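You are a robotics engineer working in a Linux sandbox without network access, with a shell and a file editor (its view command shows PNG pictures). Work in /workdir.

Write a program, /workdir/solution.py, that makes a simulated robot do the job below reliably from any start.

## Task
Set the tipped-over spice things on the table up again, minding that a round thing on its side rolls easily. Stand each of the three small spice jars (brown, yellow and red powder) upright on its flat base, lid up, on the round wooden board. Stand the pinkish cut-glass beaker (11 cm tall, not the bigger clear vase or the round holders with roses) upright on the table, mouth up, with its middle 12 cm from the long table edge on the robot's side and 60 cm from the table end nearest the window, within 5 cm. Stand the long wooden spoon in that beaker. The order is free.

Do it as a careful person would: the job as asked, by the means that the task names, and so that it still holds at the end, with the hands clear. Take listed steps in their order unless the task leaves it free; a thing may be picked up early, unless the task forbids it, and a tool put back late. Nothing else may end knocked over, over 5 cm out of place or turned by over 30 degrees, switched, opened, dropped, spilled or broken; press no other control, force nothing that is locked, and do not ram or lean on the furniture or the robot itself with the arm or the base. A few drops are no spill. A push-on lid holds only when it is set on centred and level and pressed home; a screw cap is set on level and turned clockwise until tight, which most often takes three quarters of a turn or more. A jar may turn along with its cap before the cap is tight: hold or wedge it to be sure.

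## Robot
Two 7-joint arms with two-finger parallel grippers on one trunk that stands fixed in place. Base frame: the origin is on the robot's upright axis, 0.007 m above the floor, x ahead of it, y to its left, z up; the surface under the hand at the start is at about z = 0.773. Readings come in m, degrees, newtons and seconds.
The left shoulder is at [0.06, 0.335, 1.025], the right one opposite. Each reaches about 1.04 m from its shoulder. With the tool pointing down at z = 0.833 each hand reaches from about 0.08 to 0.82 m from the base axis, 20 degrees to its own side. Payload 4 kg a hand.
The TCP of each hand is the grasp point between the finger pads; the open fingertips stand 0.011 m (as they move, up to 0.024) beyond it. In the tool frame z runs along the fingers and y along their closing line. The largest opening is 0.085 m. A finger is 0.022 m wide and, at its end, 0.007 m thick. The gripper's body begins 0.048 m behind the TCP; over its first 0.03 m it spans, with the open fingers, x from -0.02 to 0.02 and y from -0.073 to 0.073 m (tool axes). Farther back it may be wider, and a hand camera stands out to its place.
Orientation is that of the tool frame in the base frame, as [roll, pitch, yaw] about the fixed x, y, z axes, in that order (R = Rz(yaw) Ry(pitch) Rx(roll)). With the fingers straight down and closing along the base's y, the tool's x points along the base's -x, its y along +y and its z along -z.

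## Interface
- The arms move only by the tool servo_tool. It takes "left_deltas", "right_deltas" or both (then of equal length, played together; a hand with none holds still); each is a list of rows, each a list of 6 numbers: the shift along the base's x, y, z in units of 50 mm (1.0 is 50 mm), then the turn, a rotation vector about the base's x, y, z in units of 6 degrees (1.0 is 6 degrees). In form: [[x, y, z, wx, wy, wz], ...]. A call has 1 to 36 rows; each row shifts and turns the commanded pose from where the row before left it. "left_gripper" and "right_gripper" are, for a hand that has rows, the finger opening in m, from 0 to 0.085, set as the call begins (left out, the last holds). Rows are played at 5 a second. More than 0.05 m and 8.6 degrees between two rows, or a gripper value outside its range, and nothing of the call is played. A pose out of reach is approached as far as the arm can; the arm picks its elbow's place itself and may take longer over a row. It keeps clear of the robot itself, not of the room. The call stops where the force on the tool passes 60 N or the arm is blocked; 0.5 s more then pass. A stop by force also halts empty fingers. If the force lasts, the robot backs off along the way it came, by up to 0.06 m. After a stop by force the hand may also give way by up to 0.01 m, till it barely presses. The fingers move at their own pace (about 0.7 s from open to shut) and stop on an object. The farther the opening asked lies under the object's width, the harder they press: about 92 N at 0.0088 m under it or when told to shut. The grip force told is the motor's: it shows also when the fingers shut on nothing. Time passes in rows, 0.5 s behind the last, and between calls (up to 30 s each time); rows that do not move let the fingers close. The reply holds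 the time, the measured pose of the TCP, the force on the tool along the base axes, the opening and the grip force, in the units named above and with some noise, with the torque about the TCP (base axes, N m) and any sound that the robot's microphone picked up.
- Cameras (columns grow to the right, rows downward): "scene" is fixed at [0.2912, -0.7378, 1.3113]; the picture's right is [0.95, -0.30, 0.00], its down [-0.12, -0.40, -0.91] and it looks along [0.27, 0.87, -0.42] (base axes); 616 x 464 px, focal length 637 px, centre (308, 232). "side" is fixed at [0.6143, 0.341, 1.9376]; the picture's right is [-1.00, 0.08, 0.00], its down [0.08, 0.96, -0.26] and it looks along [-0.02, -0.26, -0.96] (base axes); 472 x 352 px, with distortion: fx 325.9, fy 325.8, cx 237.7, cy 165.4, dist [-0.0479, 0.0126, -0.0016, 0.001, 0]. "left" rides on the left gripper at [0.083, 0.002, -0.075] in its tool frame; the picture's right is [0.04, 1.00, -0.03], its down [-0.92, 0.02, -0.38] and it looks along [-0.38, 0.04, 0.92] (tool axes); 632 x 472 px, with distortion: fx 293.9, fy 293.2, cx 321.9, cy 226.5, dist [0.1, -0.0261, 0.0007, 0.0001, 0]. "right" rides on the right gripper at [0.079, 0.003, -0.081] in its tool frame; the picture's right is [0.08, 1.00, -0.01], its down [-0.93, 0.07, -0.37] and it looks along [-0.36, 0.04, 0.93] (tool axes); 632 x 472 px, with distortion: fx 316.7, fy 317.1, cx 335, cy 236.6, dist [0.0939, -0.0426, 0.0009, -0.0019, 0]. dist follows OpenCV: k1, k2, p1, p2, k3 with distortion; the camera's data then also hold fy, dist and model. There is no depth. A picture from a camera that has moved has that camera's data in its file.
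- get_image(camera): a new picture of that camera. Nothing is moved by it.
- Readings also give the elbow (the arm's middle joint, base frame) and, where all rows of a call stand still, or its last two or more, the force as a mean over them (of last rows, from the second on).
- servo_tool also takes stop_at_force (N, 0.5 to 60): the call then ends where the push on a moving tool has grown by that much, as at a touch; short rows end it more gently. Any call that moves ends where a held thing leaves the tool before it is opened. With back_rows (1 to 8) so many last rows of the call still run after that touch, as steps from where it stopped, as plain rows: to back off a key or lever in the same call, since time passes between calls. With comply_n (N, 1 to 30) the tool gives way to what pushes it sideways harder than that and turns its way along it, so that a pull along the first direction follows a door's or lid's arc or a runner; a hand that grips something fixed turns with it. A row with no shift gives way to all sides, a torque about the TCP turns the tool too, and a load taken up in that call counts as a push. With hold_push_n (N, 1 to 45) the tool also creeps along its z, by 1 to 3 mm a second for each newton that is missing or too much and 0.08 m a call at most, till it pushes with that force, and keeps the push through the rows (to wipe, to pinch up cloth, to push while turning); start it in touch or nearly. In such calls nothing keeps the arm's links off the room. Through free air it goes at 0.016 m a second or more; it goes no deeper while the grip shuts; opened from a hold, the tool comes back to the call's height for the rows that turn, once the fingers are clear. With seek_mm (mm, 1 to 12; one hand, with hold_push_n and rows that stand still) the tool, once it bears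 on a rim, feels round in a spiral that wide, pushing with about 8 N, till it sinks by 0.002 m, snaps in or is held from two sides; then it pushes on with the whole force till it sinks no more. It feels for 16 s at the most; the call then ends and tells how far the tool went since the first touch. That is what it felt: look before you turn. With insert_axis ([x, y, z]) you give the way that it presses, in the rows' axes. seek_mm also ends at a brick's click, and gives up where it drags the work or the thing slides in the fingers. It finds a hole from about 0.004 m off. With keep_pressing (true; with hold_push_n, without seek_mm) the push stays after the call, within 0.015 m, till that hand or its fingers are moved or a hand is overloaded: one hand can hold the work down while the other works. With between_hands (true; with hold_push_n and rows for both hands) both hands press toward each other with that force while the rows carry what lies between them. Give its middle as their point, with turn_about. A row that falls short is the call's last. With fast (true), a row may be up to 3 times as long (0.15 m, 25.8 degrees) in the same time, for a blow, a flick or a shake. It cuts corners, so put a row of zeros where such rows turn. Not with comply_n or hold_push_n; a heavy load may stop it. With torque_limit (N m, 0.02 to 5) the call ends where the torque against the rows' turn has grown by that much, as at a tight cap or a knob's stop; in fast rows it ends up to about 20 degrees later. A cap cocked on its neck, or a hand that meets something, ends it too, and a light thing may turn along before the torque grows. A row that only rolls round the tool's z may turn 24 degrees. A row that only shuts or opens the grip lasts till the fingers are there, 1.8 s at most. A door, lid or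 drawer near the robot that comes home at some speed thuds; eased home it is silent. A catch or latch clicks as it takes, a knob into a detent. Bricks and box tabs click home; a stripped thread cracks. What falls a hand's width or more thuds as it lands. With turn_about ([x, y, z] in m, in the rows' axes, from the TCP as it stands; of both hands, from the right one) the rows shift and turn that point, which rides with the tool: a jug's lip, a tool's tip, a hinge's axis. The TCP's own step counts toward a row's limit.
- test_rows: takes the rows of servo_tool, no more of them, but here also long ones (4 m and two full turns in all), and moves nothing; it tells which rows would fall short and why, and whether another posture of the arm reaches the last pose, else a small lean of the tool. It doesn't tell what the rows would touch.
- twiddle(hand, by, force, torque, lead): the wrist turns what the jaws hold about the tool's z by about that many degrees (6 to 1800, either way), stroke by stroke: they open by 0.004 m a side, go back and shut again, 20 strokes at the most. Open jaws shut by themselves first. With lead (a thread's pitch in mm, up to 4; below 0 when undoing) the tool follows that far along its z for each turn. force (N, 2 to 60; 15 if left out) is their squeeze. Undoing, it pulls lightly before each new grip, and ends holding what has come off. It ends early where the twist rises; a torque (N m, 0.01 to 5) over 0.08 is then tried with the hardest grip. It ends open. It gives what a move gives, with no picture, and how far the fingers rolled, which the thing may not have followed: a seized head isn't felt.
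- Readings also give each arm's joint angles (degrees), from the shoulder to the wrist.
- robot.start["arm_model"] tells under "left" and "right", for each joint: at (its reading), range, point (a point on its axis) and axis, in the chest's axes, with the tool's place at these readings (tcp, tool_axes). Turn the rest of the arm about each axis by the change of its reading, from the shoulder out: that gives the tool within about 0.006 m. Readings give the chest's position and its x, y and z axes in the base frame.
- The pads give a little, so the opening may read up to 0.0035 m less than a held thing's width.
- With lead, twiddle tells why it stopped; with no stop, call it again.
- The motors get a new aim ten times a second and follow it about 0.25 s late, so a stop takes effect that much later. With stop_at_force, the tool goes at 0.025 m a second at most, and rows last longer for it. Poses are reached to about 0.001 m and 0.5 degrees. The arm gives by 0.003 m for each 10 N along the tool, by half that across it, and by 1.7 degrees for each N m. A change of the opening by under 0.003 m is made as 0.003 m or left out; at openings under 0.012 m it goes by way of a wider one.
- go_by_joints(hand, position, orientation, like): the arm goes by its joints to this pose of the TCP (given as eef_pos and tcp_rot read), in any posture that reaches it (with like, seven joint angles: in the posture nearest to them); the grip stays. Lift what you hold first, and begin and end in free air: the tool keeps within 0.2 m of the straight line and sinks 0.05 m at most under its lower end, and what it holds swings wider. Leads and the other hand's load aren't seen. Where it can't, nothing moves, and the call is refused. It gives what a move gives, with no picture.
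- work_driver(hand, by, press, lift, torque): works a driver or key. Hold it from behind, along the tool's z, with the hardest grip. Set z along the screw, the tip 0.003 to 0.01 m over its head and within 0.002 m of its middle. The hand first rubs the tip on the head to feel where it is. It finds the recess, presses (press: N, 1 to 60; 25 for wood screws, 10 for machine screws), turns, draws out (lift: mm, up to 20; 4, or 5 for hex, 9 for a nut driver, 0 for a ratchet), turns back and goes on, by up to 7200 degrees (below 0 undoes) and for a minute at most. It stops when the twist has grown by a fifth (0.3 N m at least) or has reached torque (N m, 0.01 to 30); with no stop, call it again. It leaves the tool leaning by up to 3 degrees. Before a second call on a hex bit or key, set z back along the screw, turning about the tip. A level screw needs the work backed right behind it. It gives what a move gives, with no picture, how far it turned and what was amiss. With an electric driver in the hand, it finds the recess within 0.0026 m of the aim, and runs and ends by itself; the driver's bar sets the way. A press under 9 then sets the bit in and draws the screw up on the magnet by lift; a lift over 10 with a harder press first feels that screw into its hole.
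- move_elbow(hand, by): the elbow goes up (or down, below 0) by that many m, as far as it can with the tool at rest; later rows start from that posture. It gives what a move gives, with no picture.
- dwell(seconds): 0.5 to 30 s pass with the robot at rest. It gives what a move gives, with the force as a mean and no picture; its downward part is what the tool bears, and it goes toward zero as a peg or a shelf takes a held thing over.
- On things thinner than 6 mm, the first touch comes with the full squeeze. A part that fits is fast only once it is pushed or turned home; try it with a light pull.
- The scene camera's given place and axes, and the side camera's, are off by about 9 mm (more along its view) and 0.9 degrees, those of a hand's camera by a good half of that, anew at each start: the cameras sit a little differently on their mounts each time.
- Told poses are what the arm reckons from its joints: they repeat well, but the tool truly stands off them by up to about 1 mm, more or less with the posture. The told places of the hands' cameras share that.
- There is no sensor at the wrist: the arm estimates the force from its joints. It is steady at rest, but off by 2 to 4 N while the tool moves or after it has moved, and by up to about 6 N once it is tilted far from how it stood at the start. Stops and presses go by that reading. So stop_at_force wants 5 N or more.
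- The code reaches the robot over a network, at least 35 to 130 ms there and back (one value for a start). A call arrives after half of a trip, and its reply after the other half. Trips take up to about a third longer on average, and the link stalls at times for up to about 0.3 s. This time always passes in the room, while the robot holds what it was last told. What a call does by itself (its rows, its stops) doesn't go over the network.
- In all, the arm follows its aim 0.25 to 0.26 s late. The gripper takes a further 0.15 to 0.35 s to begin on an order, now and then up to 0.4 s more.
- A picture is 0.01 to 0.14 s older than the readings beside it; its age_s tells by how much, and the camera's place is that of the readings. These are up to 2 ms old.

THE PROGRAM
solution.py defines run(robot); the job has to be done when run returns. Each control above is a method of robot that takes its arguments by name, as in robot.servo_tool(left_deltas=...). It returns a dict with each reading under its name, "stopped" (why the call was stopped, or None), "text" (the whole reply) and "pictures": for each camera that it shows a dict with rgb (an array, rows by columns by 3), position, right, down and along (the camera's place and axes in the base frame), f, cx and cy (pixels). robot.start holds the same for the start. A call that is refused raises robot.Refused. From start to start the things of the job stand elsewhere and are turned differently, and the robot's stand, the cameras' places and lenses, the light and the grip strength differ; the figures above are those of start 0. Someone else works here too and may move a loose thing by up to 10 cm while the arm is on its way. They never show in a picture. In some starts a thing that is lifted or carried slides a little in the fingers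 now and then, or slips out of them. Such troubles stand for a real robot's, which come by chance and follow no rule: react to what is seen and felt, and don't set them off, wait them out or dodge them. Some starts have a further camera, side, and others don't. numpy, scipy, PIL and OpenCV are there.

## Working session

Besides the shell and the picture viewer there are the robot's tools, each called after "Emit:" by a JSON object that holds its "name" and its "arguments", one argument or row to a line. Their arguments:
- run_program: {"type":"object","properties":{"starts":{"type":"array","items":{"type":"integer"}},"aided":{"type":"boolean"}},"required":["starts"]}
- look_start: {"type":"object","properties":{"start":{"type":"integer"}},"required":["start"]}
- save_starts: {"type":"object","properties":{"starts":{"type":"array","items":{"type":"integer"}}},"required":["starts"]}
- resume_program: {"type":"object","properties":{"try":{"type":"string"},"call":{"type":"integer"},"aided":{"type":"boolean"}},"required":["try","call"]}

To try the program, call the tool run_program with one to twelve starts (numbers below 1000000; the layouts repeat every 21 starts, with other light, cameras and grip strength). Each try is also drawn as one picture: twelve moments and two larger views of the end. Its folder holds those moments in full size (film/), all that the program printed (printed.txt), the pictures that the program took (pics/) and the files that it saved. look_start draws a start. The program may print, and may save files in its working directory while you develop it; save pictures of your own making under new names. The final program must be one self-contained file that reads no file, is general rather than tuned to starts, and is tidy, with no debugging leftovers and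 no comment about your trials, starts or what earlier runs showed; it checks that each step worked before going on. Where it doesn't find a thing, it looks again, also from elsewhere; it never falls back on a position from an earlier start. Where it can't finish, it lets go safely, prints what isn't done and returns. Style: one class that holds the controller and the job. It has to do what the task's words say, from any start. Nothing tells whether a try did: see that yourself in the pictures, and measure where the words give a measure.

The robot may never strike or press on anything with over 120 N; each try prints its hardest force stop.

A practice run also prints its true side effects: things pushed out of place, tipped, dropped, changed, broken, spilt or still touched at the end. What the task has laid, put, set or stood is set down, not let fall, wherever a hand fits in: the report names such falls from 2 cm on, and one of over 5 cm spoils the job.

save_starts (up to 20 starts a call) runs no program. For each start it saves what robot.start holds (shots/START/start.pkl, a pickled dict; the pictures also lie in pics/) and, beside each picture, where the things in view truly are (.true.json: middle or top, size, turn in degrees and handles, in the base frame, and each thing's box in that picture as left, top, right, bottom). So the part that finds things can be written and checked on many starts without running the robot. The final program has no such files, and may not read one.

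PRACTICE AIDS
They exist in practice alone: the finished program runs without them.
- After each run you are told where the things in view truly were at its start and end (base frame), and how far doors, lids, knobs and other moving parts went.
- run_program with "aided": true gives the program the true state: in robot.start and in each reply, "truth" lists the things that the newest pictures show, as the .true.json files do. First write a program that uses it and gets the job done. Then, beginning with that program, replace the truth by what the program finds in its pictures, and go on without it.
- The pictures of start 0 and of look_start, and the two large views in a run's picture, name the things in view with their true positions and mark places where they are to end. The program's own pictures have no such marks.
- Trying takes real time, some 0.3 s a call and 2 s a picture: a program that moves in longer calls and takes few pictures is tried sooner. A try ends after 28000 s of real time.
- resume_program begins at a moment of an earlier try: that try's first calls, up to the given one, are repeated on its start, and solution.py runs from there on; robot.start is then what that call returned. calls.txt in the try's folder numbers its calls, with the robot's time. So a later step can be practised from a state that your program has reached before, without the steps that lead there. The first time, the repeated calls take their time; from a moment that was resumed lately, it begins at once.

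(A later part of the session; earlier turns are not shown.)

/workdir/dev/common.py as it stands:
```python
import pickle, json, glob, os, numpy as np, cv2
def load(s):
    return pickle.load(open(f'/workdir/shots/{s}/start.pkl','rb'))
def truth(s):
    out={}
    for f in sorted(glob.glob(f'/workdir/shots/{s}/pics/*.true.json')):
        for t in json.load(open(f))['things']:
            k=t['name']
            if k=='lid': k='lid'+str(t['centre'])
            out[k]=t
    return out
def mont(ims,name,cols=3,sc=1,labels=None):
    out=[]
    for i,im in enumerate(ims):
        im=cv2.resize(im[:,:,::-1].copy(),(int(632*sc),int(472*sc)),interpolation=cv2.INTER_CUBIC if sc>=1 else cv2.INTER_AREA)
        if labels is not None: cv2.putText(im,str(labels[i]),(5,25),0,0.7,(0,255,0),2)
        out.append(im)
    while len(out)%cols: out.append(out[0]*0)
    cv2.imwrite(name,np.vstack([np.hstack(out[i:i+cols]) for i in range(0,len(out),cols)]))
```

```bash
cd /workdir; ls -R runs/003_start0; cat runs/003_start0/calls.txt; grep -v -E "^(chest|left_wrist_t|right_wrist_t|left_grasp|left_elbow|right_elbow|left_gripper)" runs/003_start0/printed.txt | cut -c1-700 | head -120
```

```text
runs/003_start0:
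calls.txt
film
film.png
pics
printed.txt
solution.py

runs/003_start0/film:
00_0s.png
01_0s.png
02_10s.png
03_10s.png
04_10s.png
05_10s.png
06_17s.png
07_17s.png
08_22s.png
09_22s.png
10_22s.png
11_22s.png

runs/003_start0/pics:
000_left.json
000_left.png
000_right.json
000_right.png
000_scene.json
000_scene.png
000_side.json
000_side.png
002_right.json
002_right.png
007_right.json
007_right.png
008_scene.json
008_scene.png
009_left.json
009_left.png
014_left.json
014_left.png
016_left.json
016_left.png
019_left.json
019_left.png
1 2.0 s servo_tool
2 2.1 s get_image
3 2.2 s test_rows
4 2.2 s test_rows
5 10.3 s go_by_joints
6 10.3 s get_image
7 10.4 s get_image
8 10.4 s get_image
9 11.8 s servo_tool
10 13.3 s dwell
11 16.8 s go_by_joints
12 16.8 s get_image
13 20.8 s go_by_joints
14 20.9 s get_image
15 22.4 s servo_tool
16 22.5 s get_image
/workdir/runs/003_start0 3.13.15 (main, Aug  5 2026, 12:25:43) [GCC 15.3.0] ['Refused', 'start']
[{'name': 'cumin jar', 'centre': [0.677, 0.045, 0.847], 'size': [0.043, 0.043, 0.1], 'yaw': -87.0, 'tilt': 0, 'foot_top_z': [0.797, 0.897]}, {'name': 'round wooden board', 'centre': [0.836, 0.054, 0.786], 'size': [0.336, 0.324, 0.022], 'yaw': -88.0, 'tilt': 0, 'foot_top_z': [0.774, 0.797]}, {'name': 'turmeric jar', 'centre': [0.626, -0.112, 0.795], 'size': [0.043, 0.043, 0.1], 'yaw': -50.0, 'tilt': 90, 'foot_top_z': [0.764, 0.825]}, {'name': 'paprika jar', 'centre': [0.568, 0.135, 0.795], 'size': [0.043, 0.043, 0.1], 'yaw': -106.0, 'tilt': 90, 'foot_top_z': [0.773, 0.816]}, {'name': 'cut glass beaker', 'centre': [0.652, -0.226, 0.827], 'size': [0.079, 0.077, 0.109], 'yaw': -84.0, 'tilt': 0, 
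----- servo wall 3.18 ['stopped', 'text', 't', 'left_eef_pos', 'left_tcp_rot', 'left_wrist_force', 'left_wrist_torque', 'left_gripper_width', 'left_grasp_force', 'left_joint angles', 'left_elbow', 'right_eef_pos', 'right_tcp_rot', 'right_wrist_force', 'right_wrist_torque', 'right_gripper_width', 'right_grasp_force', 'right_joint angles', 'right_elbow', 'right hand out of reach, approached as far as the arm can', "right joints allow a turn about the tool's z of", 'chest position', 'chest axes', 'truth', 'pictures'] []
t: 2.0
left_eef_pos: [0.415, 0.1988, 1.1275]
left_tcp_rot: [180.0, 0.1, -179.9]
left_wrist_force: [-1.7, 1.2, 0.6]
left_joint angles: [-1.0, 10.2, -26.2, 81.3, 4.5, 89.4, 155.0]
right_eef_pos: [0.4324, -0.1197, 1.1941]
right_tcp_rot: [179.8, -11.6, -179.9]
right_wrist_force: [0.2, -0.8, 2.2]
right_gripper_width: 0.0853
right_grasp_force: 0.1
right_joint angles: [18.2, 26.6, -16.0, 46.6, 0.8, 117.3, 147.3]
right hand out of reach, approached as far as the arm can: row 6 (row 6: joint 6 at its end (1 is at the shoulder); short by 0.014 m and 2.0 degrees)
right joints allow a turn about the tool's z of: [330.0, -30.0]
----- img wall 0.79 ['stopped', 'text', 'taken', 'truth', 'pictures'] ['right']
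taken
----- test wall 0.32 ['stopped', 'text', 'right hand would fall short', 'truth', 'pictures'] []
right hand would fall short: row 1, 2, 3 (row 1: joint 6 at its end (1 is at the shoulder); short by 0.002 m and 85.0 degrees; no clear posture reaches the last pose from here)
{'stopped': None, 'right hand would fall short': 'row 1, 2, 3 (row 1: joint 6 at its end (1 is at the shoulder); short by 0.002 m and 85.0 degrees; no clear posture reaches the last pose from here)'}
----- test wall 0.11 ['stopped', 'text', 'every row is in reach', 'truth', 'pictures'] []
every row is in reach
{'stopped': None, 'every row is in reach': ''}
----- go wall 10.06 ['stopped', 'text', 't', 'left_eef_pos', 'left_tcp_rot', 'left_wrist_force', 'left_wrist_torque', 'left_gripper_width', 'left_grasp_force', 'left_joint angles', 'left_elbow', 'right_eef_pos', 'right_tcp_rot', 'right_wrist_force', 'right_wrist_torque', 'right_gripper_width', 'right_grasp_force', 'right_joint angles', 'right_elbow', 'chest position', 'chest axes', 'truth', 'pictures'] []
t: 10.3
left_eef_pos: [0.415, 0.1988, 1.1274]
left_tcp_rot: [180.0, 0.1, -179.9]
left_wrist_force: [0.8, 1.3, 0.6]
left_joint angles: [-1.0, 10.3, -26.2, 81.3, 4.5, 89.4, 155.0]
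right_eef_pos: [0.5002, -0.2001, 0.9999]
right_tcp_rot: [-179.9, 0.1, 0.0]
right_wrist_force: [0.1, 0.7, 0.4]
right_gripper_width: 0.0853
right_grasp_force: 0.1
right_joint angles: [45.3, 26.4, 44.4, 87.7, -19.0, 73.8, 1.5]
----- img wall 0.84 ['stopped', 'text', 'taken', 'truth', 'pictures'] ['right']
taken
----- img wall 0.63 ['stopped', 'text', 'taken', 'truth', 'pictures'] ['scene']
taken
----- img wall 0.82 ['stopped', 'text', 'taken', 'truth', 'pictures'] ['left']
taken
----- servo wall 1.85 ['stopped', 'text', 't', 'left_eef_pos', 'left_tcp_rot', 'left_wrist_force', 'left_mean force', 'left_wrist_torque', 'left_gripper_width', 'left_grasp_force', 'left_joint angles', 'left_elbow', 'right_eef_pos', 'right_tcp_rot', 'right_wrist_force', 'right_mean force', 'right_wrist_torque', 'right_gripper_width', 'right_grasp_force', 'right_joint angles', 'right_elbow', "right joints allow a turn about the tool's z of", 'chest position', 'chest axes', 'truth', 'pictures'] []
t: 11.8
left_eef_pos: [0.415, 0.1988, 1.1274]
left_tcp_rot: [180.0, 0.1, -179.9]
left_wrist_force: [0.8, 1.3, 0.6]
left_mean force: [0.82, 1.37, 0.55]
left_joint angles: [-1.0, 10.3, -26.2, 81.3, 4.5, 89.4, 155.0]
right_eef_pos: [0.5001, -0.2, 0.9997]
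right_tcp_rot: [-179.9, 0.1, 0.1]
right_wrist_force: [0.0, 0.8, 0.4]
right_mean force: [0.07, 0.76, 0.38]
right_gripper_width: 0.04
right_grasp_force: 0.2
right_joint angles: [45.3, 26.4, 44.4, 87.7, -19.0, 73.8, 1.5]
right joints allow a turn about the tool's z of: [210.0, -190.0]
----- dwell wall 1.92 ['stopped', 'text', 't', 'left_eef_pos', 'left_tcp_rot', 'left_wrist_force', 'left_mean force', 'left_wrist_torque', 'left_gripper_width', 'left_grasp_force', 'left_joint angles', 'left_elbow', 'right_eef_pos', 'right_tcp_rot', 'right_wrist_force', 'right_mean force', 'right_wrist_torque', 'right_gripper_width', 'right_grasp_force', 'right_joint angles', 'right_elbow', 'chest position', 'chest axes', 'truth', 'pictures'] []
t: 13.3
left_eef_pos: [0.415, 0.1988, 1.1274]
left_tcp_rot: [180.0, 0.1, -179.9]
left_wrist_force: [0.8, 1.3, 0.6]
left_mean force: [0.81, 1.37, 0.55]
left_joint angles: [-1.0, 10.3, -26.2, 81.3, 4.5, 89.4, 155.0]
right_eef_pos: [0.5001, -0.2, 0.9997]
right_tcp_rot: [-179.9, 0.1, 0.1]
right_wrist_force: [0.1, 0.8, 0.4]
right_mean force: [0.06, 0.79, 0.39]
right_gripper_width: 0.04
right_grasp_force: 0.0
right_joint angles: [45.3, 26.4, 44.4, 87.7, -19.0, 73.8, 1.5]
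----- go wall 4.62 ['stopped', 'text', 't', 'left_eef_pos', 'left_tcp_rot', 'left_wrist_force', 'left_wrist_torque', 'left_gripper_width', 'left_grasp_force', 'left_joint angles', 'left_elbow', 'right_eef_pos', 'right_tcp_rot', 'right_wrist_force', 'right_wrist_torque', 'right_gripper_width', 'right_grasp_force', 'right_joint angles', 'right_elbow', 'chest position', 'chest axes', 'truth', 'pictures'] []
t: 16.8
left_eef_pos: [0.5005, 0.0804, 1.0204]
left_tcp_rot: [144.3, -90.0, -54.5]
left_wrist_force: [1.9, -2.1, 4.4]
left_joint angles: [-44.5, 71.1, -64.4, 105.6, -45.8, 45.4, 132.3]
right_eef_pos: [0.5001, -0.2, 0.9996]
right_tcp_rot: [-179.9, 0.1, 0.1]
right_wrist_force: [0.5, 0.2, -0.7]
right_gripper_width: 0.04
right_grasp_force: 0.1
right_joint angles: [45.3, 26.4, 44.4, 87.7, -19.0, 73.8, 1.5]
----- img wall 1.2 ['stopped', 'text', 'taken', 'truth', 'pictures'] ['left']
taken
----- go wall 5.74 ['stopped', 'text', 't', 'left_eef_pos', 'left_tcp_rot', 'left_wrist_force', 'left_wrist_torque', 'left_gripper_width', 'left_grasp_force', 'left_joint angles', 'left_elbow', 'right_eef_pos', 'right_tcp_rot', 'right_wrist_force', 'right_wrist_torque', 'right_gripper_width', 'right_grasp_force', 'right_joint angles', 'right_elbow', 'chest position', 'chest axes', 'truth', 'pictures'] []
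t: 20.8
left_eef_pos: [0.5003, 0.0801, 1.0203]
left_tcp_rot: [-19.1, -90.0, 108.8]
left_wrist_force: [1.6, -1.1, 4.1]
left_joint angles: [-44.5, 71.1, -64.4, 105.6, -45.8, 45.4, 132.3]
right_eef_pos: [0.5002, -0.2004, 0.9994]
right_tcp_rot: [-179.9, 0.1, 90.1]
right_wrist_force: [1.3, 0.1, -1.1]
right_gripper_width: 0.04
right_grasp_force: 0.0
right_joint angles: [3.4, 24.2, -19.1, 86.0, 8.1, 71.4, 66.4]
----- img wall 0.71 ['stopped', 'text', 'taken', 'truth', 'pictures'] ['left']
taken
----- servo wall 2.03 ['stopped', 'text', 't', 'left_eef_pos', 'left_tcp_rot', 'left_wrist_force', 'left_mean force', 'left_wrist_torque', 'left_gripper_width', 'left_grasp_force', 'left_joint angles', 'left_elbow', 'right_eef_pos', 'right_tcp_rot', 'right_wrist_force', 'right_mean force', 'right_wrist_torque', 'right_gripper_width', 'right_grasp_force', 'right_joint angles', 'right_elbow', "right joints allow a turn about the tool's z of", 'chest position', 'chest axes', 'truth', 'pictures'] []
t: 22.4
left_eef_pos: [0.5003, 0.0801, 1.0203]
left_tcp_rot: [-18.6, -90.0, 108.3]
left_wrist_force: [1.5, -1.1, 4.1]
left_mean force: [1.54, -1.12, 4.1]
left_joint angles: [-44.5, 71.1, -64.4, 105.6, -45.8, 45.4, 132.3]
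right_eef_pos: [0.5004, -0.2002, 1.0]
right_tcp_rot: [-179.9, 0.0, 90.0]
right_wrist_force: [1.6, 0.9, -1.7]
right_mean force: [1.69, 0.91, -1.75]
right_gripper_width: 0.085
right_grasp_force: 0.0
right_joint angles: [3.5, 24.1, -19.1, 85.9, 8.1, 71.4, 66.4]
right joints allow a turn about the tool's z of: [300.0, -160.0]
----- img wall 1.28 ['stopped', 'text', 'taken', 'truth', 'pictures'] ['left']
taken
```

View /workdir/runs/003_start0/film.png

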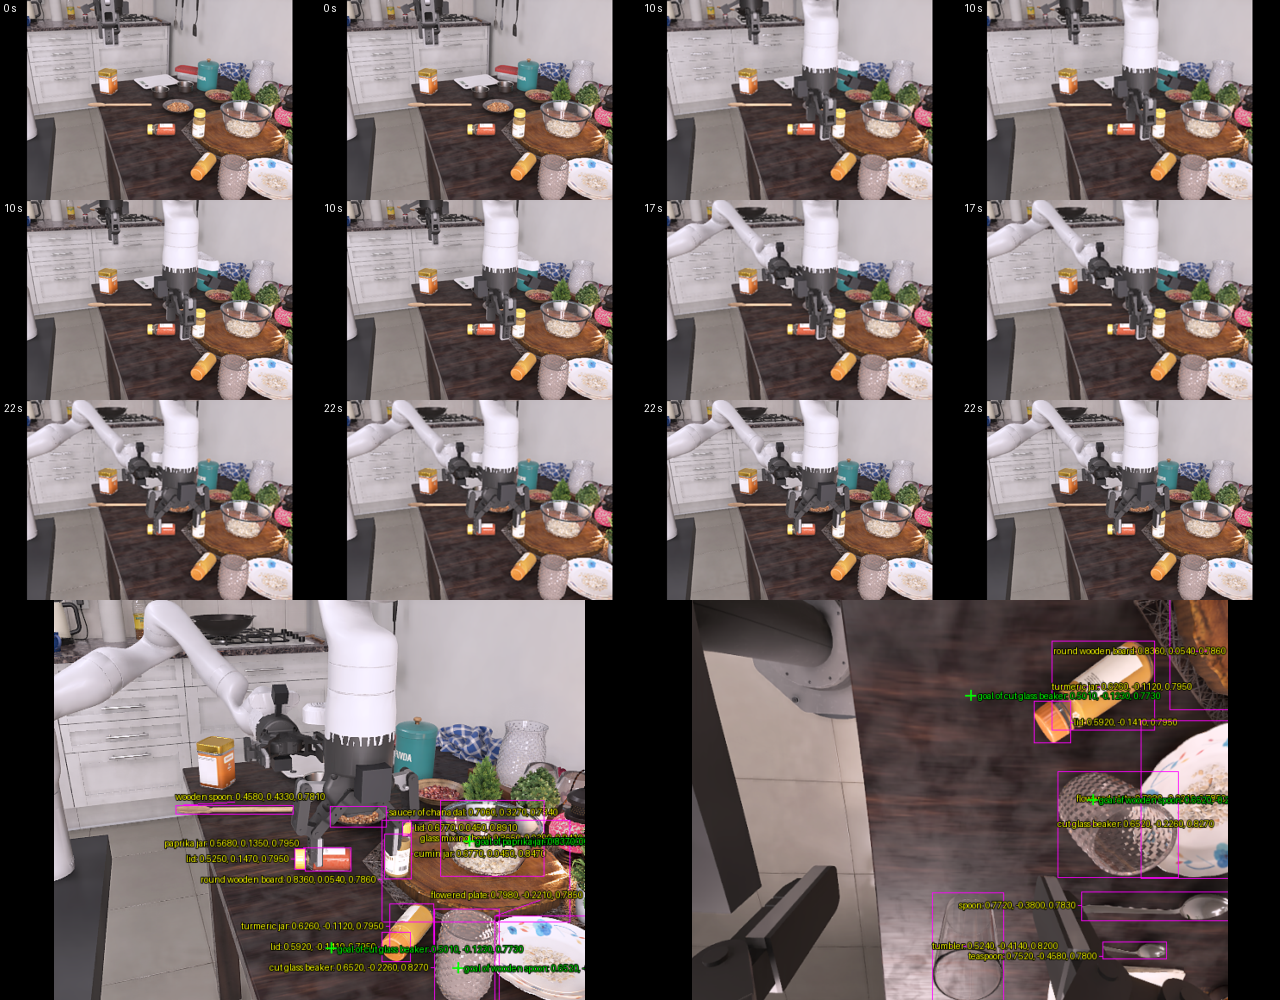

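```bash
cd /workdir; cat >> dev/common.py <<'E'
def pic(path):
    d=json.load(open(path.replace('.png','.json')))
    d={k:(np.array(v) if isinstance(v,list) else v) for k,v in d.items()}
    d['rgb']=cv2.imread(path)[:,:,::-1].copy()
    return d
def proj(p,X):
    R=np.array([p['right'],p['down'],p['along']])
    K=np.array([[p['f'],0,p['cx']],[0,p.get('fy',p['f']),p['cy']],[0,0,1]])
    Y=(np.atleast_2d(X)-p['position'])@R.T
    return cv2.projectPoints(Y,np.zeros(3),np.zeros(3),K,np.array(p.get('dist',np.zeros(5))))[0][:,0]
E
python3 - <<'E'
import sys; sys.path.insert(0,'dev')
from common import *
d='runs/003_start0/pics/'
ims=[]
for n in ['014_left','016_left','019_left','007_right']:
    p=pic(d+n+'.png'); im=cv2.resize((255*(p['rgb']/255.)**0.6).astype(np.uint8),None,fx=1.5,fy=1.5,interpolation=cv2.INTER_CUBIC)
    if 'left' in n:
        for x in np.arange(-0.14,0.141,0.02):
            for z in np.arange(-0.02,0.32,0.02):
                u=proj(p,[0.5+x,-0.2,1.0+z])[0]*1.5
                cv2.circle(im,tuple(int(v) for v in u),2 if (abs(x)<1e-6 or abs(z*10-round(z*10))<1e-6) else 1,(255,0,0),-1)
    ims.append(im)
mont(ims,'dev/m.png',cols=2,sc=1.5)
E
head -c 2500 runs/003_start0/printed.txt; grep -n "true" runs/003_start0/pics/*.json | head
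```

```text
/workdir/runs/003_start0 3.13.15 (main, Aug  5 2026, 12:25:43) [GCC 15.3.0] ['Refused', 'start']
[{'name': 'cumin jar', 'centre': [0.677, 0.045, 0.847], 'size': [0.043, 0.043, 0.1], 'yaw': -87.0, 'tilt': 0, 'foot_top_z': [0.797, 0.897]}, {'name': 'round wooden board', 'centre': [0.836, 0.054, 0.786], 'size': [0.336, 0.324, 0.022], 'yaw': -88.0, 'tilt': 0, 'foot_top_z': [0.774, 0.797]}, {'name': 'turmeric jar', 'centre': [0.626, -0.112, 0.795], 'size': [0.043, 0.043, 0.1], 'yaw': -50.0, 'tilt': 90, 'foot_top_z': [0.764, 0.825]}, {'name': 'paprika jar', 'centre': [0.568, 0.135, 0.795], 'size': [0.043, 0.043, 0.1], 'yaw': -106.0, 'tilt': 90, 'foot_top_z': [0.773, 0.816]}, {'name': 'cut glass beaker', 'centre': [0.652, -0.226, 0.827], 'size': [0.079, 0.077, 0.109], 'yaw': -84.0, 'tilt': 0, 'foot_top_z': [0.773, 0.882]}, {'name': 'table front strip', 'top': [0.506, 0.027, 0.773], 'size': [1.2, 0.24], 'yaw': -88.0}, {'name': 'wooden spoon', 'centre': [0.458, 0.433, 0.781], 'size': [0.295, 0.048, 0.015], 'yaw': 166.0, 'tilt': 0, 'foot_top_z': [0.773, 0.788], 'handles': [[0.515, 0.418, 0.779]]}, {'name': 'lid', 'centre': [0.525, 0.147, 0.795], 'size': [0.039, 0.039, 0.018], 'yaw': -106.0, 'tilt': 90, 'foot_top_z': [0.775, 0.815]}, {'name': 'lid', 'centre': [0.677, 0.045, 0.891], 'size': [0.039, 0.039, 0.018], 'yaw': -87.0, 'tilt': 0, 'foot_top_z': [0.882, 0.9]}]
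----- servo wall 3.18 ['stopped', 'text', 't', 'left_eef_pos', 'left_tcp_rot', 'left_wrist_force', 'left_wrist_torque', 'left_gripper_width', 'left_grasp_force', 'left_joint angles', 'left_elbow', 'right_eef_pos', 'right_tcp_rot', 'right_wrist_force', 'right_wrist_torque', 'right_gripper_width', 'right_grasp_force', 'right_joint angles', 'right_elbow', 'right hand out of reach, approached as far as the arm can', "right joints allow a turn about the tool's z of", 'chest position', 'chest axes', 'truth', 'pictures'] []
t: 2.0
left_eef_pos: [0.415, 0.1988, 1.1275]
left_tcp_rot: [180.0, 0.1, -179.9]
left_wrist_force: [-1.7, 1.2, 0.6]
left_wrist_torque: [-0.21, -0.19, 0.08]
left_gripper_width: 0.0853
left_grasp_force: 0.1
left_joint angles: [-1.0, 10.2, -26.2, 81.3, 4.5, 89.4, 155.0]
left_elbow: [0.1318, 0.3369, 1.4391]
right_eef_pos: [0.4324, -0.1197, 1.1941]
right_tcp_rot: [179.8, -11.6, -179.9]
right_wrist_force: [0.2, -0.8, 2.2]
right_wrist_torque: [-0.25, -0.14, 0.21]
right_gripper_width: 0.0853
right_grasp_force: 0.1
right_joint angles: [18.2, 26.6, -16.0, 46.6, 0.8, 117.3, 147.3]
right_elbow: [0.2392, -0
```

View /workdir/dev/m.png

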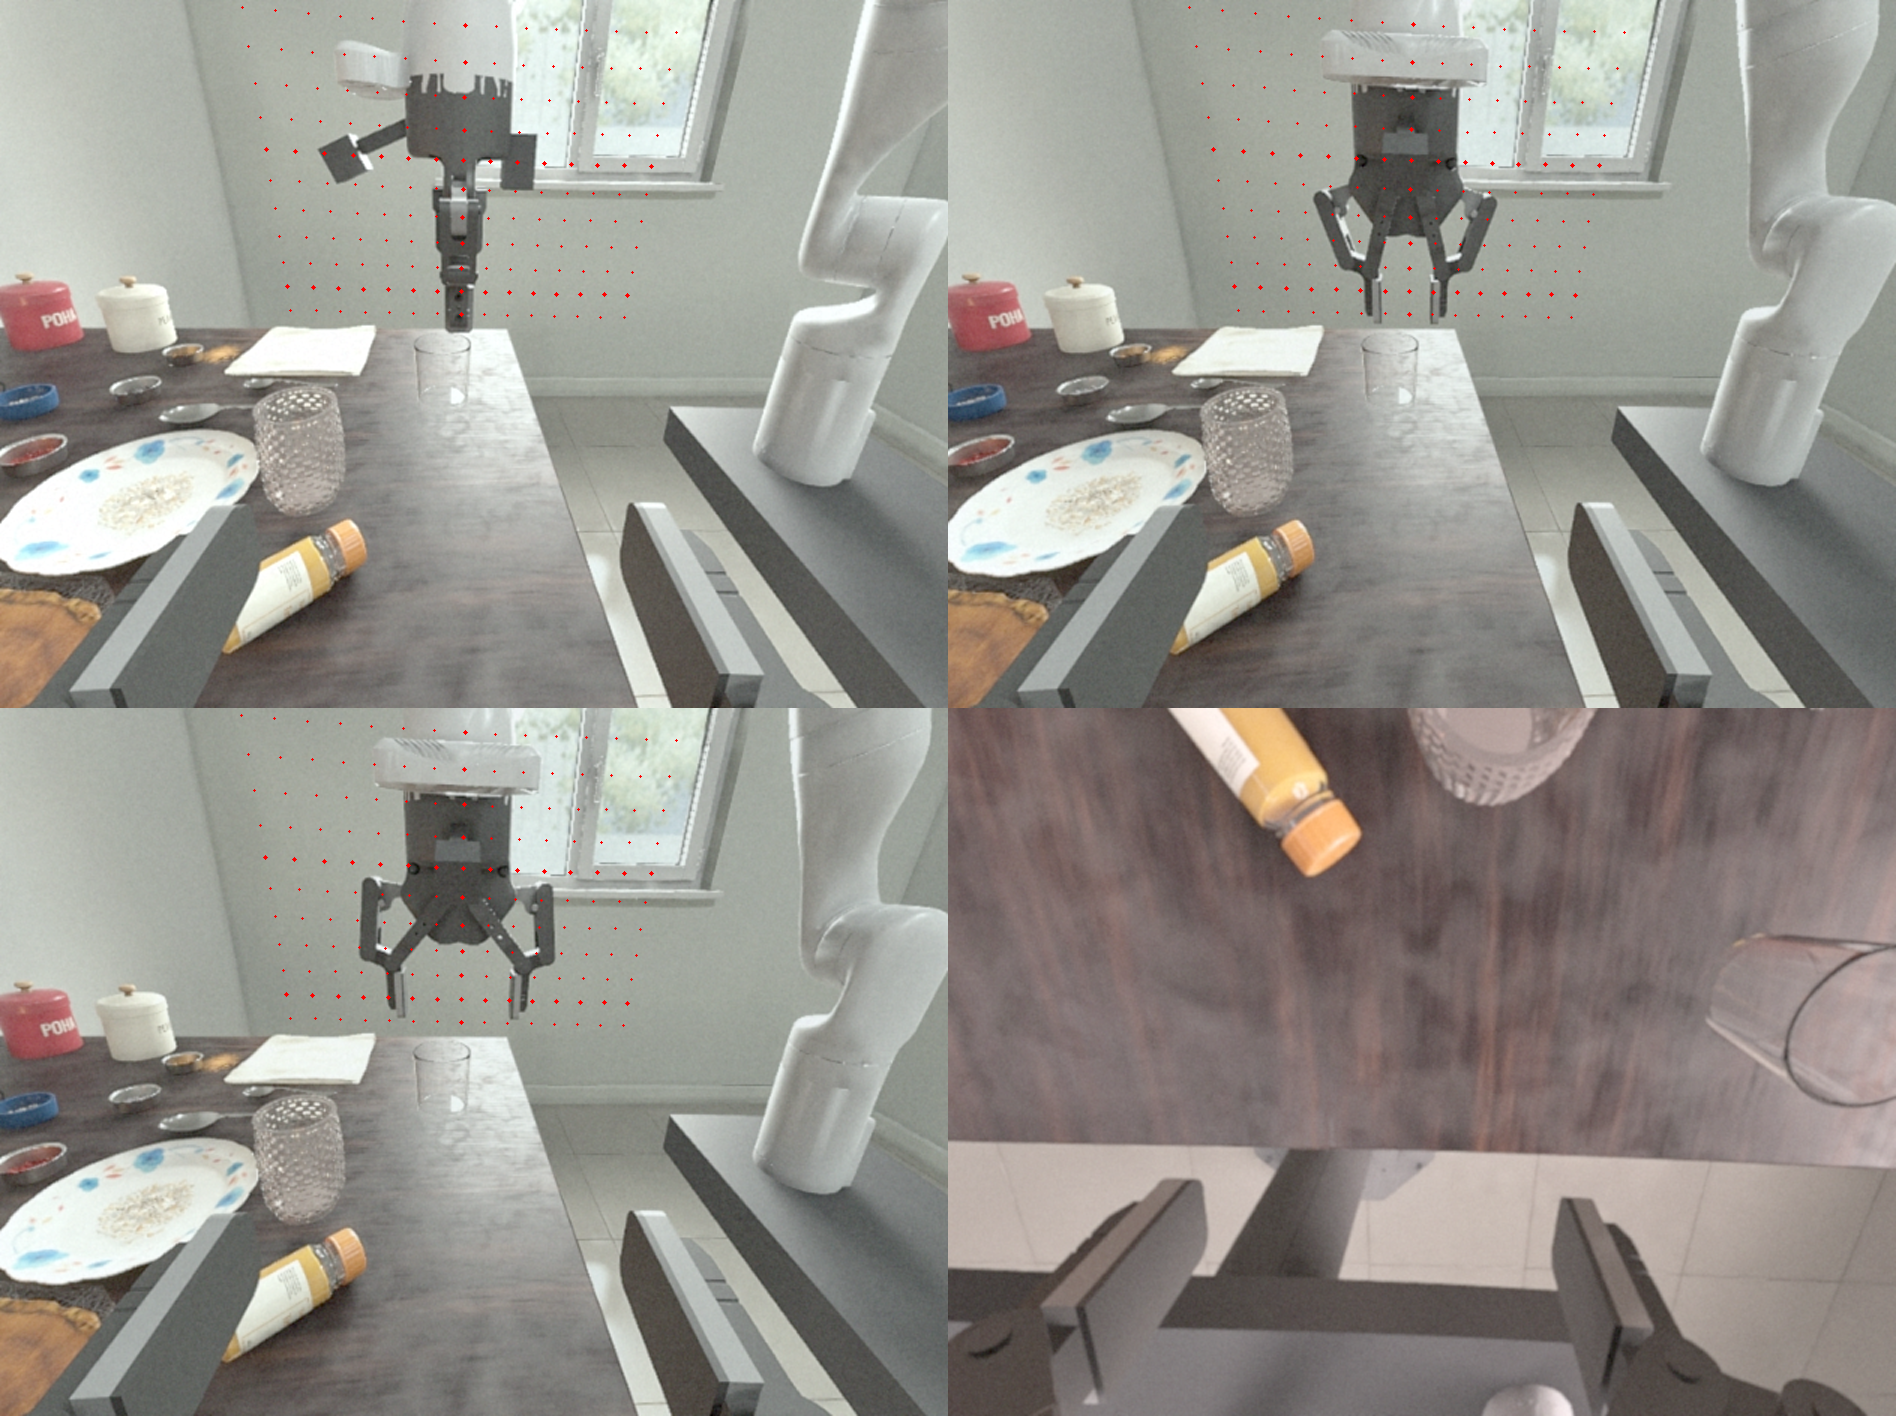

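```bash
cd /workdir; cat > solution.py <<'E'
import numpy as np, time, pickle
from scipy.spatial.transform import Rotation as Rot
DOWN=np.diag([1.,-1,-1])
SIDE={'left':1,'right':-1}
def axes(p):
    p=np.asarray(p,float)
    return Rot.from_rotvec([p[4],-p[3],0],degrees=True).as_matrix()@Rot.from_euler('z',p[5],degrees=True).as_matrix()@DOWN
def pose_of(pos,R,near):
    z=R[:,2]; h=np.hypot(*z[:2]); t=z[:2]/max(h,1e-9)*np.degrees(np.arctan2(h,-z[2]))
    x=Rot.from_rotvec([t[1],-t[0],0],degrees=True).inv().apply(R[:,0])
    s=np.degrees(np.arctan2(x[1],x[0])); s=near+(s-near+180)%360-180
    return np.r_[pos,t,s]
class J:
    def __init__(s,robot):
        s.r=robot; s.pose={h:np.r_[0,0,0,0,0,-180*k] for h,k in SIDE.items()}; s.read(robot.start); s.log=[]
    def read(s,r):
        s.last=r
        for h in SIDE: s.pose[h]=pose_of(r[h+'_eef_pos'],Rot.from_euler('xyz',r[h+'_tcp_rot'],degrees=True).as_matrix(),s.pose[h][5])
    def move(s,**goal):
        n=1
        for h,g in goal.items():
            d=np.array(g)-s.pose[h]; n=max(n,np.linalg.norm(d[:3])/0.045,(np.hypot(*d[3:5])+abs(d[5]))/8)
        n=int(np.ceil(n)); kw={}
        for h,g in goal.items():
            P=np.linspace(s.pose[h],g,n+1)
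            kw[h+'_deltas']=[np.r_[(b-a)[:3]/0.05,Rot.from_matrix(axes(b)@axes(a).T).as_rotvec(degrees=True)/6].tolist() for a,b in zip(P,P[1:])]
            s.pose[h]=P[-1]
        r=s.r.servo_tool(**kw); s.read(r)
        print(r['t'],r['stopped'],[(k,v) for k,v in r.items() if 'reach' in k],[(np.round(s.pose[h]-g,4).tolist(),r[h+'_joint angles'],r[h+'_elbow']) for h,g in goal.items()])
    def look(s):
        for h in SIDE:
            r=s.r.get_image(camera=h); s.log.append(dict(hand=h,pic=r['pictures'][h],pose=s.pose[h].copy(),truth=r.get('truth')))
def run(robot):
    j=J(robot)
    for h in SIDE: j.log.append(dict(hand=h,pic=robot.start['pictures'][h],pose=j.pose[h].copy(),truth=robot.start.get('truth')))
    j.move(left=[0.5,0.33,1.10,5,-10,-90],right=[0.5,-0.33,1.10,5,10,90]); j.look()
    for x,z,t,yl,yr in ((0.44,1.10,38,0.14,-0.42),(0.66,1.10,14,0.14,-0.42),(0.66,1.10,14,0.42,-0.14),(0.44,1.10,38,0.42,-0.14)):
        j.move(left=[x,yl,z,t,0,0],right=[x,yr,z,t,0,0]); j.look()
    j.move(left=[0.5,0.35,1.05,30,-35,-50],right=[0.5,-0.35,1.05,30,35,50]); j.look()
    time.sleep(1.0); j.look()
    pickle.dump(j.log,open('log.pkl','wb'))
E
```

```text
(no output)
```

Emit:
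{"name": "run_program", "arguments": {
  "starts": [0,4,13,19],
  "aided": true
}}

```text
start 0: the program ran to its end; ended at 21 s after 20 calls; force stops 0; side effects: none; picture: runs/004_start0/film.png
truly, at the start (base frame, m): cumin jar middle [0.677, 0.045, 0.847], turned -87.0 degrees; round wooden board middle [0.836, 0.054, 0.786], turned -88.0 degrees; turmeric jar middle [0.626, -0.112, 0.795], turned -50.0 degrees; paprika jar middle [0.568, 0.135, 0.795], turned -106.0 degrees; cut glass beaker middle [0.652, -0.226, 0.827], turned -84.0 degrees; table front strip top [0.506, 0.027, 0.773], turned -88.0 degrees; wooden spoon middle [0.458, 0.433, 0.781], turned 166.0 degrees; lid middle [0.525, 0.147, 0.795], turned -106.0 degrees; lid middle [0.677, 0.045, 0.891], turned -87.0 degrees
truly, at the end (base frame, m): cumin jar middle [0.677, 0.045, 0.847], turned -87.0 degrees; round wooden board middle [0.836, 0.054, 0.786], turned -88.0 degrees; turmeric jar middle [0.626, -0.112, 0.795], turned -50.0 degrees; paprika jar middle [0.568, 0.135, 0.795], turned -106.0 degrees; cut glass beaker middle [0.652, -0.226, 0.827], turned -84.0 degrees; table front strip top [0.506, 0.027, 0.773], turned -88.0 degrees; wooden spoon middle [0.458, 0.433, 0.781], turned 166.0 degrees; tumbler middle [0.524, -0.414, 0.82], turned -51.0 degrees; lid middle [0.525, 0.147, 0.795], turned -106.0 degrees; lid middle [0.433, 0.626, 0.88], turned 51.0 degrees; saucer of chana dal middle [0.706, 0.327, 0.784], turned -61.0 degrees; lid middle [0.592, -0.141, 0.795], turned -50.0 degrees; steel snack bowl middle [0.671, 0.491, 0.795], turned -126.0 degrees; masala tin middle [0.433, 0.626, 0.829], turned 51.0 degrees; lid middle [0.677, 0.045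, 0.891], turned -87.0 degrees; kitchen scale tare button middle [0.632, 0.611, 0.792], slid to -0.0 (shut 0.0, open 0.002)
truly, parts that move: kitchen scale tare button slides from 0 (shut) to 2 (open) mm: -0 at the start, -0 to -0 on the way, -0 at the end
3.9 None [] [([-0.0006, 0.0003, 0.0002, 0.0562, -0.009, 0.0465], [-13.1, 14.4, -7.3, 81.0, -8.8, 80.8, 97.2], [0.1601, 0.359, 1.433]), ([0.0002, 0.0006, -0.0003, -0.0269, 0.1004, -0.1421], [5.3, 14.3, 17.3, 81.4, -15.2, 82.2, 102.9], [0.1658, -0.3259, 1.432])]
8.6 None [] [([0.0005, -0.0005, 0.0006, 0.0994, -0.282, -0.1691], [-13.2, -5.1, -52.2, 111.4, 27.9, 44.5, -55.2], [0.0171, 0.328, 1.443]), ([-0.0003, -0.0003, 0.0005, -0.1001, 0.0661, 0.1], [2.2, -14.3, 21.1, 119.9, -11.5, 38.0, 26.8], [-0.041, -0.3401, 1.4329])]
10.8 None [] [([-0.0004, 0.0001, -0.0007, -0.3001, 0.2019, 0.024], [3.6, 41.5, -44.5, 46.5, 36.0, 88.7, -34.1], [0.3349, 0.3199, 1.343]), ([0.0006, -0.0003, -0.0006, -0.0999, 0.0767, -0.0878], [-0.1, 31.8, 20.2, 56.1, -14.6, 80.3, 17.0], [0.2839, -0.336, 1.3807])]
12.9 None [] [([0.0002, -0.0002, 0.0009, -0.0, -0.101, -0.0123], [-30.9, 38.5, -49.9, 54.3, 30.6, 83.6, -7.8], [0.2779, 0.469, 1.3571]), ([-0.0006, -0.0002, -0.0007, -0.1004, -0.2262, -0.1244], [27.9, 36.0, 19.2, 48.6, -7.8, 83.3, -13.6], [0.283, -0.2179, 1.3641])]
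16.4 None [] [([0.0, -0.0003, 0.0, 0.3001, 0.0258, 0.1653], [-83.8, -17.7, -40.7, 118.7, -46.8, 52.8, 63.5], [0.039, 0.1999, 1.424]), ([-0.0001, -0.0002, 0.0013, 0.2998, 0.1337, 0.2], [60.9, -4.8, 14.7, 113.2, 37.7, 49.1, -65.2], [0.048, -0.362, 1.4439])]
19.3 None [] [([0.0011, 0.0004, 0.0002, -0.0813, 0.1853, -0.0036], [-73.7, 19.5, -52.7, 109.6, -37.9, 50.5, 97.3], [0.0901, 0.462, 1.4229]), ([0.0008, -0.0004, -0.0017, -0.1881, 0.0349, 0.0878], [92.8, -57.9, 73.8, 112.6, 35.8, 48.0, 26.9], [0.087, -0.6821, 1.2541])]

start 4: the program ran to its end; ended at 21 s after 20 calls; force stops 0; side effects: none; picture: runs/004_start4/film.png
truly, at the start (base frame, m): cumin jar middle [0.598, -0.111, 0.792], turned 100.0 degrees; round wooden board middle [0.849, -0.015, 0.783], turned -89.0 degrees; turmeric jar middle [0.634, -0.177, 0.791], turned -52.0 degrees; paprika jar middle [0.683, 0.07, 0.822], turned 166.0 degrees; cut glass beaker middle [0.666, -0.273, 0.825], turned -97.0 degrees; table front strip top [0.519, -0.036, 0.771], turned -89.0 degrees; wooden spoon middle [0.481, 0.201, 0.778], turned 107.0 degrees; lid middle [0.683, 0.07, 0.866], turned 166.0 degrees; lid middle [0.554, -0.119, 0.792], turned 100.0 degrees; lid middle [0.599, -0.204, 0.791], turned -52.0 degrees; lid middle [0.53, -0.474, 0.878], turned 30.0 degrees; masala tin middle [0.53, -0.474, 0.827], turned 30.0 degrees; lid middle [0.519, 0.471, 0.878], turned -131.0 degrees
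truly, at the end (base frame, m): cumin jar middle [0.598, -0.111, 0.792], turned 100.0 degrees; round wooden board middle [0.849, -0.015, 0.783], turned -89.0 degrees; turmeric jar middle [0.634, -0.177, 0.791], turned -52.0 degrees; paprika jar middle [0.683, 0.07, 0.822], turned 166.0 degrees; cut glass beaker middle [0.666, -0.273, 0.825], turned -97.0 degrees; table front strip top [0.519, -0.036, 0.771], turned -89.0 degrees; wooden spoon middle [0.481, 0.201, 0.778], turned 107.0 degrees; lid middle [0.519, 0.471, 0.878], turned -131.0 degrees; lid middle [0.53, -0.474, 0.878], turned 30.0 degrees; masala tin middle [0.519, 0.471, 0.827], turned -131.0 degrees; masala tin middle [0.53, -0.474, 0.827], turned 30.0 degrees; lid middle [0.599, -0.204, 0.791], turned -52.0 degrees; steel snack bowl middle [0.683, 0.407, 0.791], turned -136.0 degrees; kitchen scale tare button middle [0.658, 0.518, 0.79], slid to -0.0 (shut 0.0, open 0.002); lid middle [0.554, -0.119, 0.792], turned 100.0 degrees; saucer of chana dal middle [0.727, 0.271, 0.782], turned -127.0 degrees
truly, parts that move: kitchen scale tare button slides from 0 (shut) to 2 (open) mm: -0 at the start, -0 to -0 on the way, -0 at the end
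3.2 None [] [([-0.0008, 0.0007, -0.0004, 0.0558, -0.2085, 0.0555], [-14.2, 14.5, -8.5, 81.1, -8.6, 80.7, 97.1], [0.16, 0.3611, 1.4319]), ([0.0004, 0.0004, 0.0006, -0.2454, 0.0099, -0.0202], [-23.1, 15.9, -21.4, 80.0, -4.6, 80.8, 93.2], [0.162, -0.3801, 1.4299])]
7.5 None [] [([0.0003, -0.0001, 0.0004, -0.2002, -0.1319, -0.2], [-11.4, -4.6, -50.8, 111.2, 28.3, 45.1, -55.6], [0.02, 0.3299, 1.444]), ([-0.001, -0.0005, 0.0, -0.1017, -0.4553, -0.303], [-34.3, -12.6, -6.8, 119.4, -26.9, 41.4, 42.2], [-0.02, -0.282, 1.4352])]
9.8 None [] [([0.0002, 0.0001, -0.001, -0.1005, 0.1495, 0.2122], [4.0, 41.0, -42.7, 46.8, 34.8, 88.0, -33.8], [0.333, 0.318, 1.3449]), ([0.0007, 0.0012, 0.0001, -0.0018, 0.2997, 0.4246], [-17.0, 32.4, -14.8, 55.1, 6.3, 79.4, 5.4], [0.273, -0.4009, 1.3812])]
12.5 None [] [([-0.0003, -0.0004, 0.0002, -0.0, -0.101, -0.0123], [-30.5, 38.0, -48.2, 54.6, 29.2, 83.1, -7.3], [0.2759, 0.466, 1.359]), ([-0.0002, 0.0003, 0.0007, -0.0001, -0.0489, -0.2], [14.0, 36.6, -14.2, 47.4, 14.3, 84.0, -24.6], [0.3041, -0.2749, 1.3631])]
16.2 None [] [([-0.0002, -0.0001, 0.0006, 0.1999, 0.0667, 0.1], [-84.8, -18.0, -41.2, 118.5, -47.0, 53.4, 63.8], [0.0409, 0.1971, 1.4239]), ([-0.0005, -0.0012, 0.0004, -0.0002, 0.1326, 0.2], [24.1, -4.0, -18.9, 112.2, 33.1, 47.1, -60.7], [0.034, -0.3482, 1.4439])]
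19.8 None [] [([0.0013, -0.0004, -0.0003, -0.1922, 0.2162, -0.3776], [-73.1, 19.2, -52.0, 109.8, -38.3, 50.5, 97.9], [0.091, 0.46, 1.424]), ([0.0006, -0.0001, -0.0011, -0.1637, 0.0153, 0.1453], [88.3, -39.6, 89.9, 112.8, 1.0, 40.5, 60.9], [0.064, -0.594, 1.353])]

start 13: the program ran to its end; ended at 22 s after 20 calls; force stops 0; side effects: none; picture: runs/004_start13/film.png
truly, at the start (base frame, m): cumin jar middle [0.613, -0.093, 0.797], turned 97.0 degrees; round wooden board middle [0.862, -0.034, 0.788], turned -91.0 degrees; turmeric jar middle [0.642, -0.184, 0.797], turned -57.0 degrees; paprika jar middle [0.699, 0.055, 0.827], turned 89.0 degrees; cut glass beaker middle [0.667, -0.305, 0.831], turned -107.0 degrees; table front strip top [0.531, -0.041, 0.776], turned -91.0 degrees; wooden spoon middle [0.498, 0.033, 0.783], turned 113.0 degrees; lid middle [0.607, 0.154, 0.883], turned -90.0 degrees; tumbler middle [0.484, -0.436, 0.821], turned 17.0 degrees; masala tin middle [0.607, 0.154, 0.832], turned -90.0 degrees; lid middle [0.605, -0.208, 0.797], turned -57.0 degrees
truly, at the end (base frame, m): cumin jar middle [0.613, -0.093, 0.797], turned 97.0 degrees; round wooden board middle [0.862, -0.034, 0.788], turned -91.0 degrees; turmeric jar middle [0.642, -0.184, 0.797], turned -57.0 degrees; paprika jar middle [0.699, 0.055, 0.827], turned 89.0 degrees; cut glass beaker middle [0.667, -0.305, 0.831], turned -107.0 degrees; table front strip top [0.531, -0.041, 0.776], turned -91.0 degrees; wooden spoon middle [0.498, 0.033, 0.783], turned 113.0 degrees; tumbler middle [0.484, -0.436, 0.821], turned 17.0 degrees; lid middle [0.607, 0.154, 0.883], turned -90.0 degrees; lid middle [0.605, -0.208, 0.797], turned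 -57.0 degrees; masala tin middle [0.607, 0.154, 0.832], turned -90.0 degrees; steel snack bowl middle [0.698, 0.42, 0.796], turned -94.0 degrees; lid middle [0.569, -0.098, 0.797], turned 97.0 degrees; kitchen scale tare button middle [0.691, 0.548, 0.795], slid to -0.0 (shut 0.0, open 0.002); saucer of chana dal middle [0.754, 0.274, 0.787], turned -70.0 degrees; spoon middle [0.715, -0.479, 0.784], turned 5.0 degrees
truly, parts that move: kitchen scale tare button slides from 0 (shut) to 2 (open) mm: -0 at the start, -0 to -0 on the way, -0 at the end
3.2 None [] [([0.0, 0.0002, 0.0003, -0.1274, -0.1009, 0.1333], [0.1, 14.3, 10.4, 81.1, -13.4, 82.0, 101.4], [0.1648, 0.3348, 1.4321]), ([-0.0004, 0.0003, 0.0, 0.0736, -0.0996, -0.142], [128.0, -21.5, 118.3, 82.7, 9.7, 80.4, 81.9], [0.1632, -0.438, 1.4181])]
7.5 None [] [([0.0004, -0.0005, 0.0009, -0.1003, -0.1738, -0.1343], [3.4, -4.0, -37.8, 111.5, 30.8, 46.0, -58.3], [0.027, 0.3389, 1.444]), ([0.0, -0.0002, -0.0001, 0.1998, 0.2156, 0.0693], [101.3, 18.8, 147.7, 120.6, -45.9, 54.8, 65.9], [0.0502, -0.191, 1.4221])]
10.7 None [] [([-0.0003, -0.0005, -0.0001, -0.0996, 0.2787, -0.0634], [7.2, 39.3, -33.2, 46.8, 27.8, 86.5, -30.6], [0.3219, 0.3029, 1.353]), ([0.0006, 0.0007, -0.0002, -0.1004, -0.2262, -0.1244], [145.2, -37.8, 127.8, 56.9, 31.1, 82.9, -7.1], [0.2771, -0.4621, 1.3599])]
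13.3 None [] [([0.0002, 0.0003, 0.0, 0.1001, 0.0764, -0.0876], [-25.8, 35.1, -35.2, 55.0, 20.1, 80.7, -2.4], [0.2719, 0.44, 1.3709]), ([0.0002, -0.0005, -0.0005, 0.2001, -0.0762, 0.0875], [175.3, -44.6, 117.0, 49.9, 48.9, 91.4, -38.4], [0.352, -0.339, 1.328])]
16.7 None [] [([-0.0004, -0.0002, -0.0002, -0.1999, 0.0243, 0.1658], [-54.5, -13.1, -21.9, 118.7, -34.5, 45.0, 50.3], [-0.0019, 0.2541, 1.4339]), ([-0.0003, -0.0005, 0.0004, -0.0999, -0.0415, 0.0657], [116.6, -12.9, 60.2, 113.9, 50.5, 58.6, -77.1], [0.1071, -0.4051, 1.4361])]
19.9 None [] [([0.0005, 0.0009, 0.0, -0.1456, -0.2602, -0.1294], [-49.3, 13.4, -19.7, 110.4, -49.6, 59.0, 108.1], [0.118, 0.4061, 1.4351]), ([-0.0001, 0.0004, -0.0008, 0.0283, 0.2459, 0.1435], [104.0, -77.9, 54.4, 112.6, 60.6, 70.1, 3.0], [0.167, -0.7258, 1.118])]

start 19: the program ran to its end; ended at 22 s after 20 calls; force stops 0; side effects: none; picture: runs/004_start19/film.png
truly, at the start (base frame, m): cumin jar middle [0.656, -0.042, 0.822], turned 74.0 degrees; round wooden board middle [0.831, -0.027, 0.783], turned -90.0 degrees; turmeric jar middle [0.676, -0.13, 0.822], turned 68.0 degrees; paprika jar middle [0.68, 0.088, 0.822], turned -150.0 degrees; cut glass beaker middle [0.645, -0.285, 0.827], turned -97.0 degrees; table front strip top [0.5, -0.044, 0.77], turned -90.0 degrees; wooden spoon middle [0.503, 0.296, 0.778], turned -56.0 degrees; lid middle [0.656, -0.042, 0.866], turned 74.0 degrees; lid middle [0.68, 0.088, 0.866], turned -150.0 degrees
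truly, at the end (base frame, m): cumin jar middle [0.656, -0.042, 0.822], turned 74.0 degrees; round wooden board middle [0.831, -0.027, 0.783], turned -90.0 degrees; turmeric jar middle [0.676, -0.13, 0.822], turned 68.0 degrees; paprika jar middle [0.68, 0.088, 0.822], turned -150.0 degrees; cut glass beaker middle [0.645, -0.285, 0.827], turned -97.0 degrees; table front strip top [0.5, -0.044, 0.77], turned -90.0 degrees; wooden spoon middle [0.503, 0.296, 0.778], turned -56.0 degrees; lid middle [0.443, 0.588, 0.877], turned -105.0 degrees; steel snack bowl middle [0.677, 0.4, 0.792], turned -79.0 degrees; lid middle [0.676, -0.13, 0.866], turned 68.0 degrees; masala tin middle [0.443, 0.588, 0.827], turned -105.0 degrees; kitchen scale tare button middle [0.669, 0.533, 0.789], slid to -0.0 (shut 0.0, open 0.002); lid middle [0.68, 0.088, 0.866], turned -150.0 degrees; saucer of chana dal middle [0.75, 0.278, 0.781], turned -110.0 degrees; lid middle [0.656, -0.042, 0.866], turned 74.0 degrees; flowered plate middle [0.786, -0.3, 0.782], turned -62.0 degrees
truly, parts that move: kitchen scale tare button slides from 0 (shut) to 2 (open) mm: -0 at the start, -0 to -0 on the way, -0 at the end
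3.9 None [] [([-0.0011, 0.0005, 0.0004, -0.1623, -0.0181, -0.071], [8.9, 14.4, 22.3, 81.7, -16.4, 82.7, 104.5], [0.1659, 0.3191, 1.4321]), ([-0.0008, 0.0, -0.0006, -0.0975, 0.1349, 0.2579], [6.6, 14.2, 19.2, 81.8, -15.7, 82.2, 103.9], [0.1649, -0.3241, 1.4321])]
8.7 None [] [([0.0005, -0.0002, 0.0002, -0.0, 0.1077, 0.0344], [15.7, -3.6, -27.0, 111.7, 32.8, 47.0, -60.6], [0.0331, 0.344, 1.4449]), ([0.0003, 0.0005, -0.0009, -0.1997, -0.1146, -0.4315], [3.8, -14.3, 22.0, 120.0, -10.4, 37.8, 25.1], [-0.0411, -0.3421, 1.433])]
11.3 None [] [([-0.0002, 0.0008, 0.001, 0.2003, 0.0515, -0.1875], [11.6, 37.0, -20.1, 47.7, 18.4, 84.2, -26.2], [0.307, 0.2851, 1.362]), ([-0.0004, 0.0002, 0.0003, 0.1, -0.101, -0.0124], [0.8, 31.6, 21.7, 56.6, -15.3, 80.1, 17.5], [0.282, -0.333, 1.3818])]
14.2 None [] [([0.0, -0.0015, -0.0001, -0.3011, 0.1966, 0.412], [-19.8, 33.3, -21.9, 54.7, 11.5, 80.2, 1.6], [0.2729, 0.4128, 1.378]), ([0.0005, -0.0016, 0.0004, 0.2001, -0.0762, 0.0875], [29.1, 36.1, 22.3, 48.8, -9.9, 83.2, -12.3], [0.2808, -0.2138, 1.363])]
17.1 None [] [([-0.0001, 0.0009, -0.0003, 0.0002, -0.1491, 0.0311], [-35.0, -12.3, -6.7, 119.3, -28.2, 41.8, 44.0], [-0.0171, 0.2831, 1.4361]), ([0.001, 0.001, -0.0006, -0.5001, 0.0654, 0.1], [62.6, -4.4, 16.9, 112.7, 36.7, 49.3, -64.4], [0.0511, -0.3601, 1.444])]
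20.9 None [] [([0.0009, 0.0011, 0.0, 0.3707, 0.0417, 0.0276], [-32.6, 11.9, 0.6, 111.4, -54.0, 62.6, 112.1], [0.13, 0.3809, 1.4359]), ([0.0, 0.0005, 0.0007, 0.1539, 0.2701, 0.0428], [92.5, -57.9, 73.4, 112.8, 35.8, 47.7, 26.6], [0.085, -0.683, 1.2531])]
```

```bash
cd /workdir; ls runs
```

```text
003_start0
004_start0
004_start13
004_start19
004_start4
```

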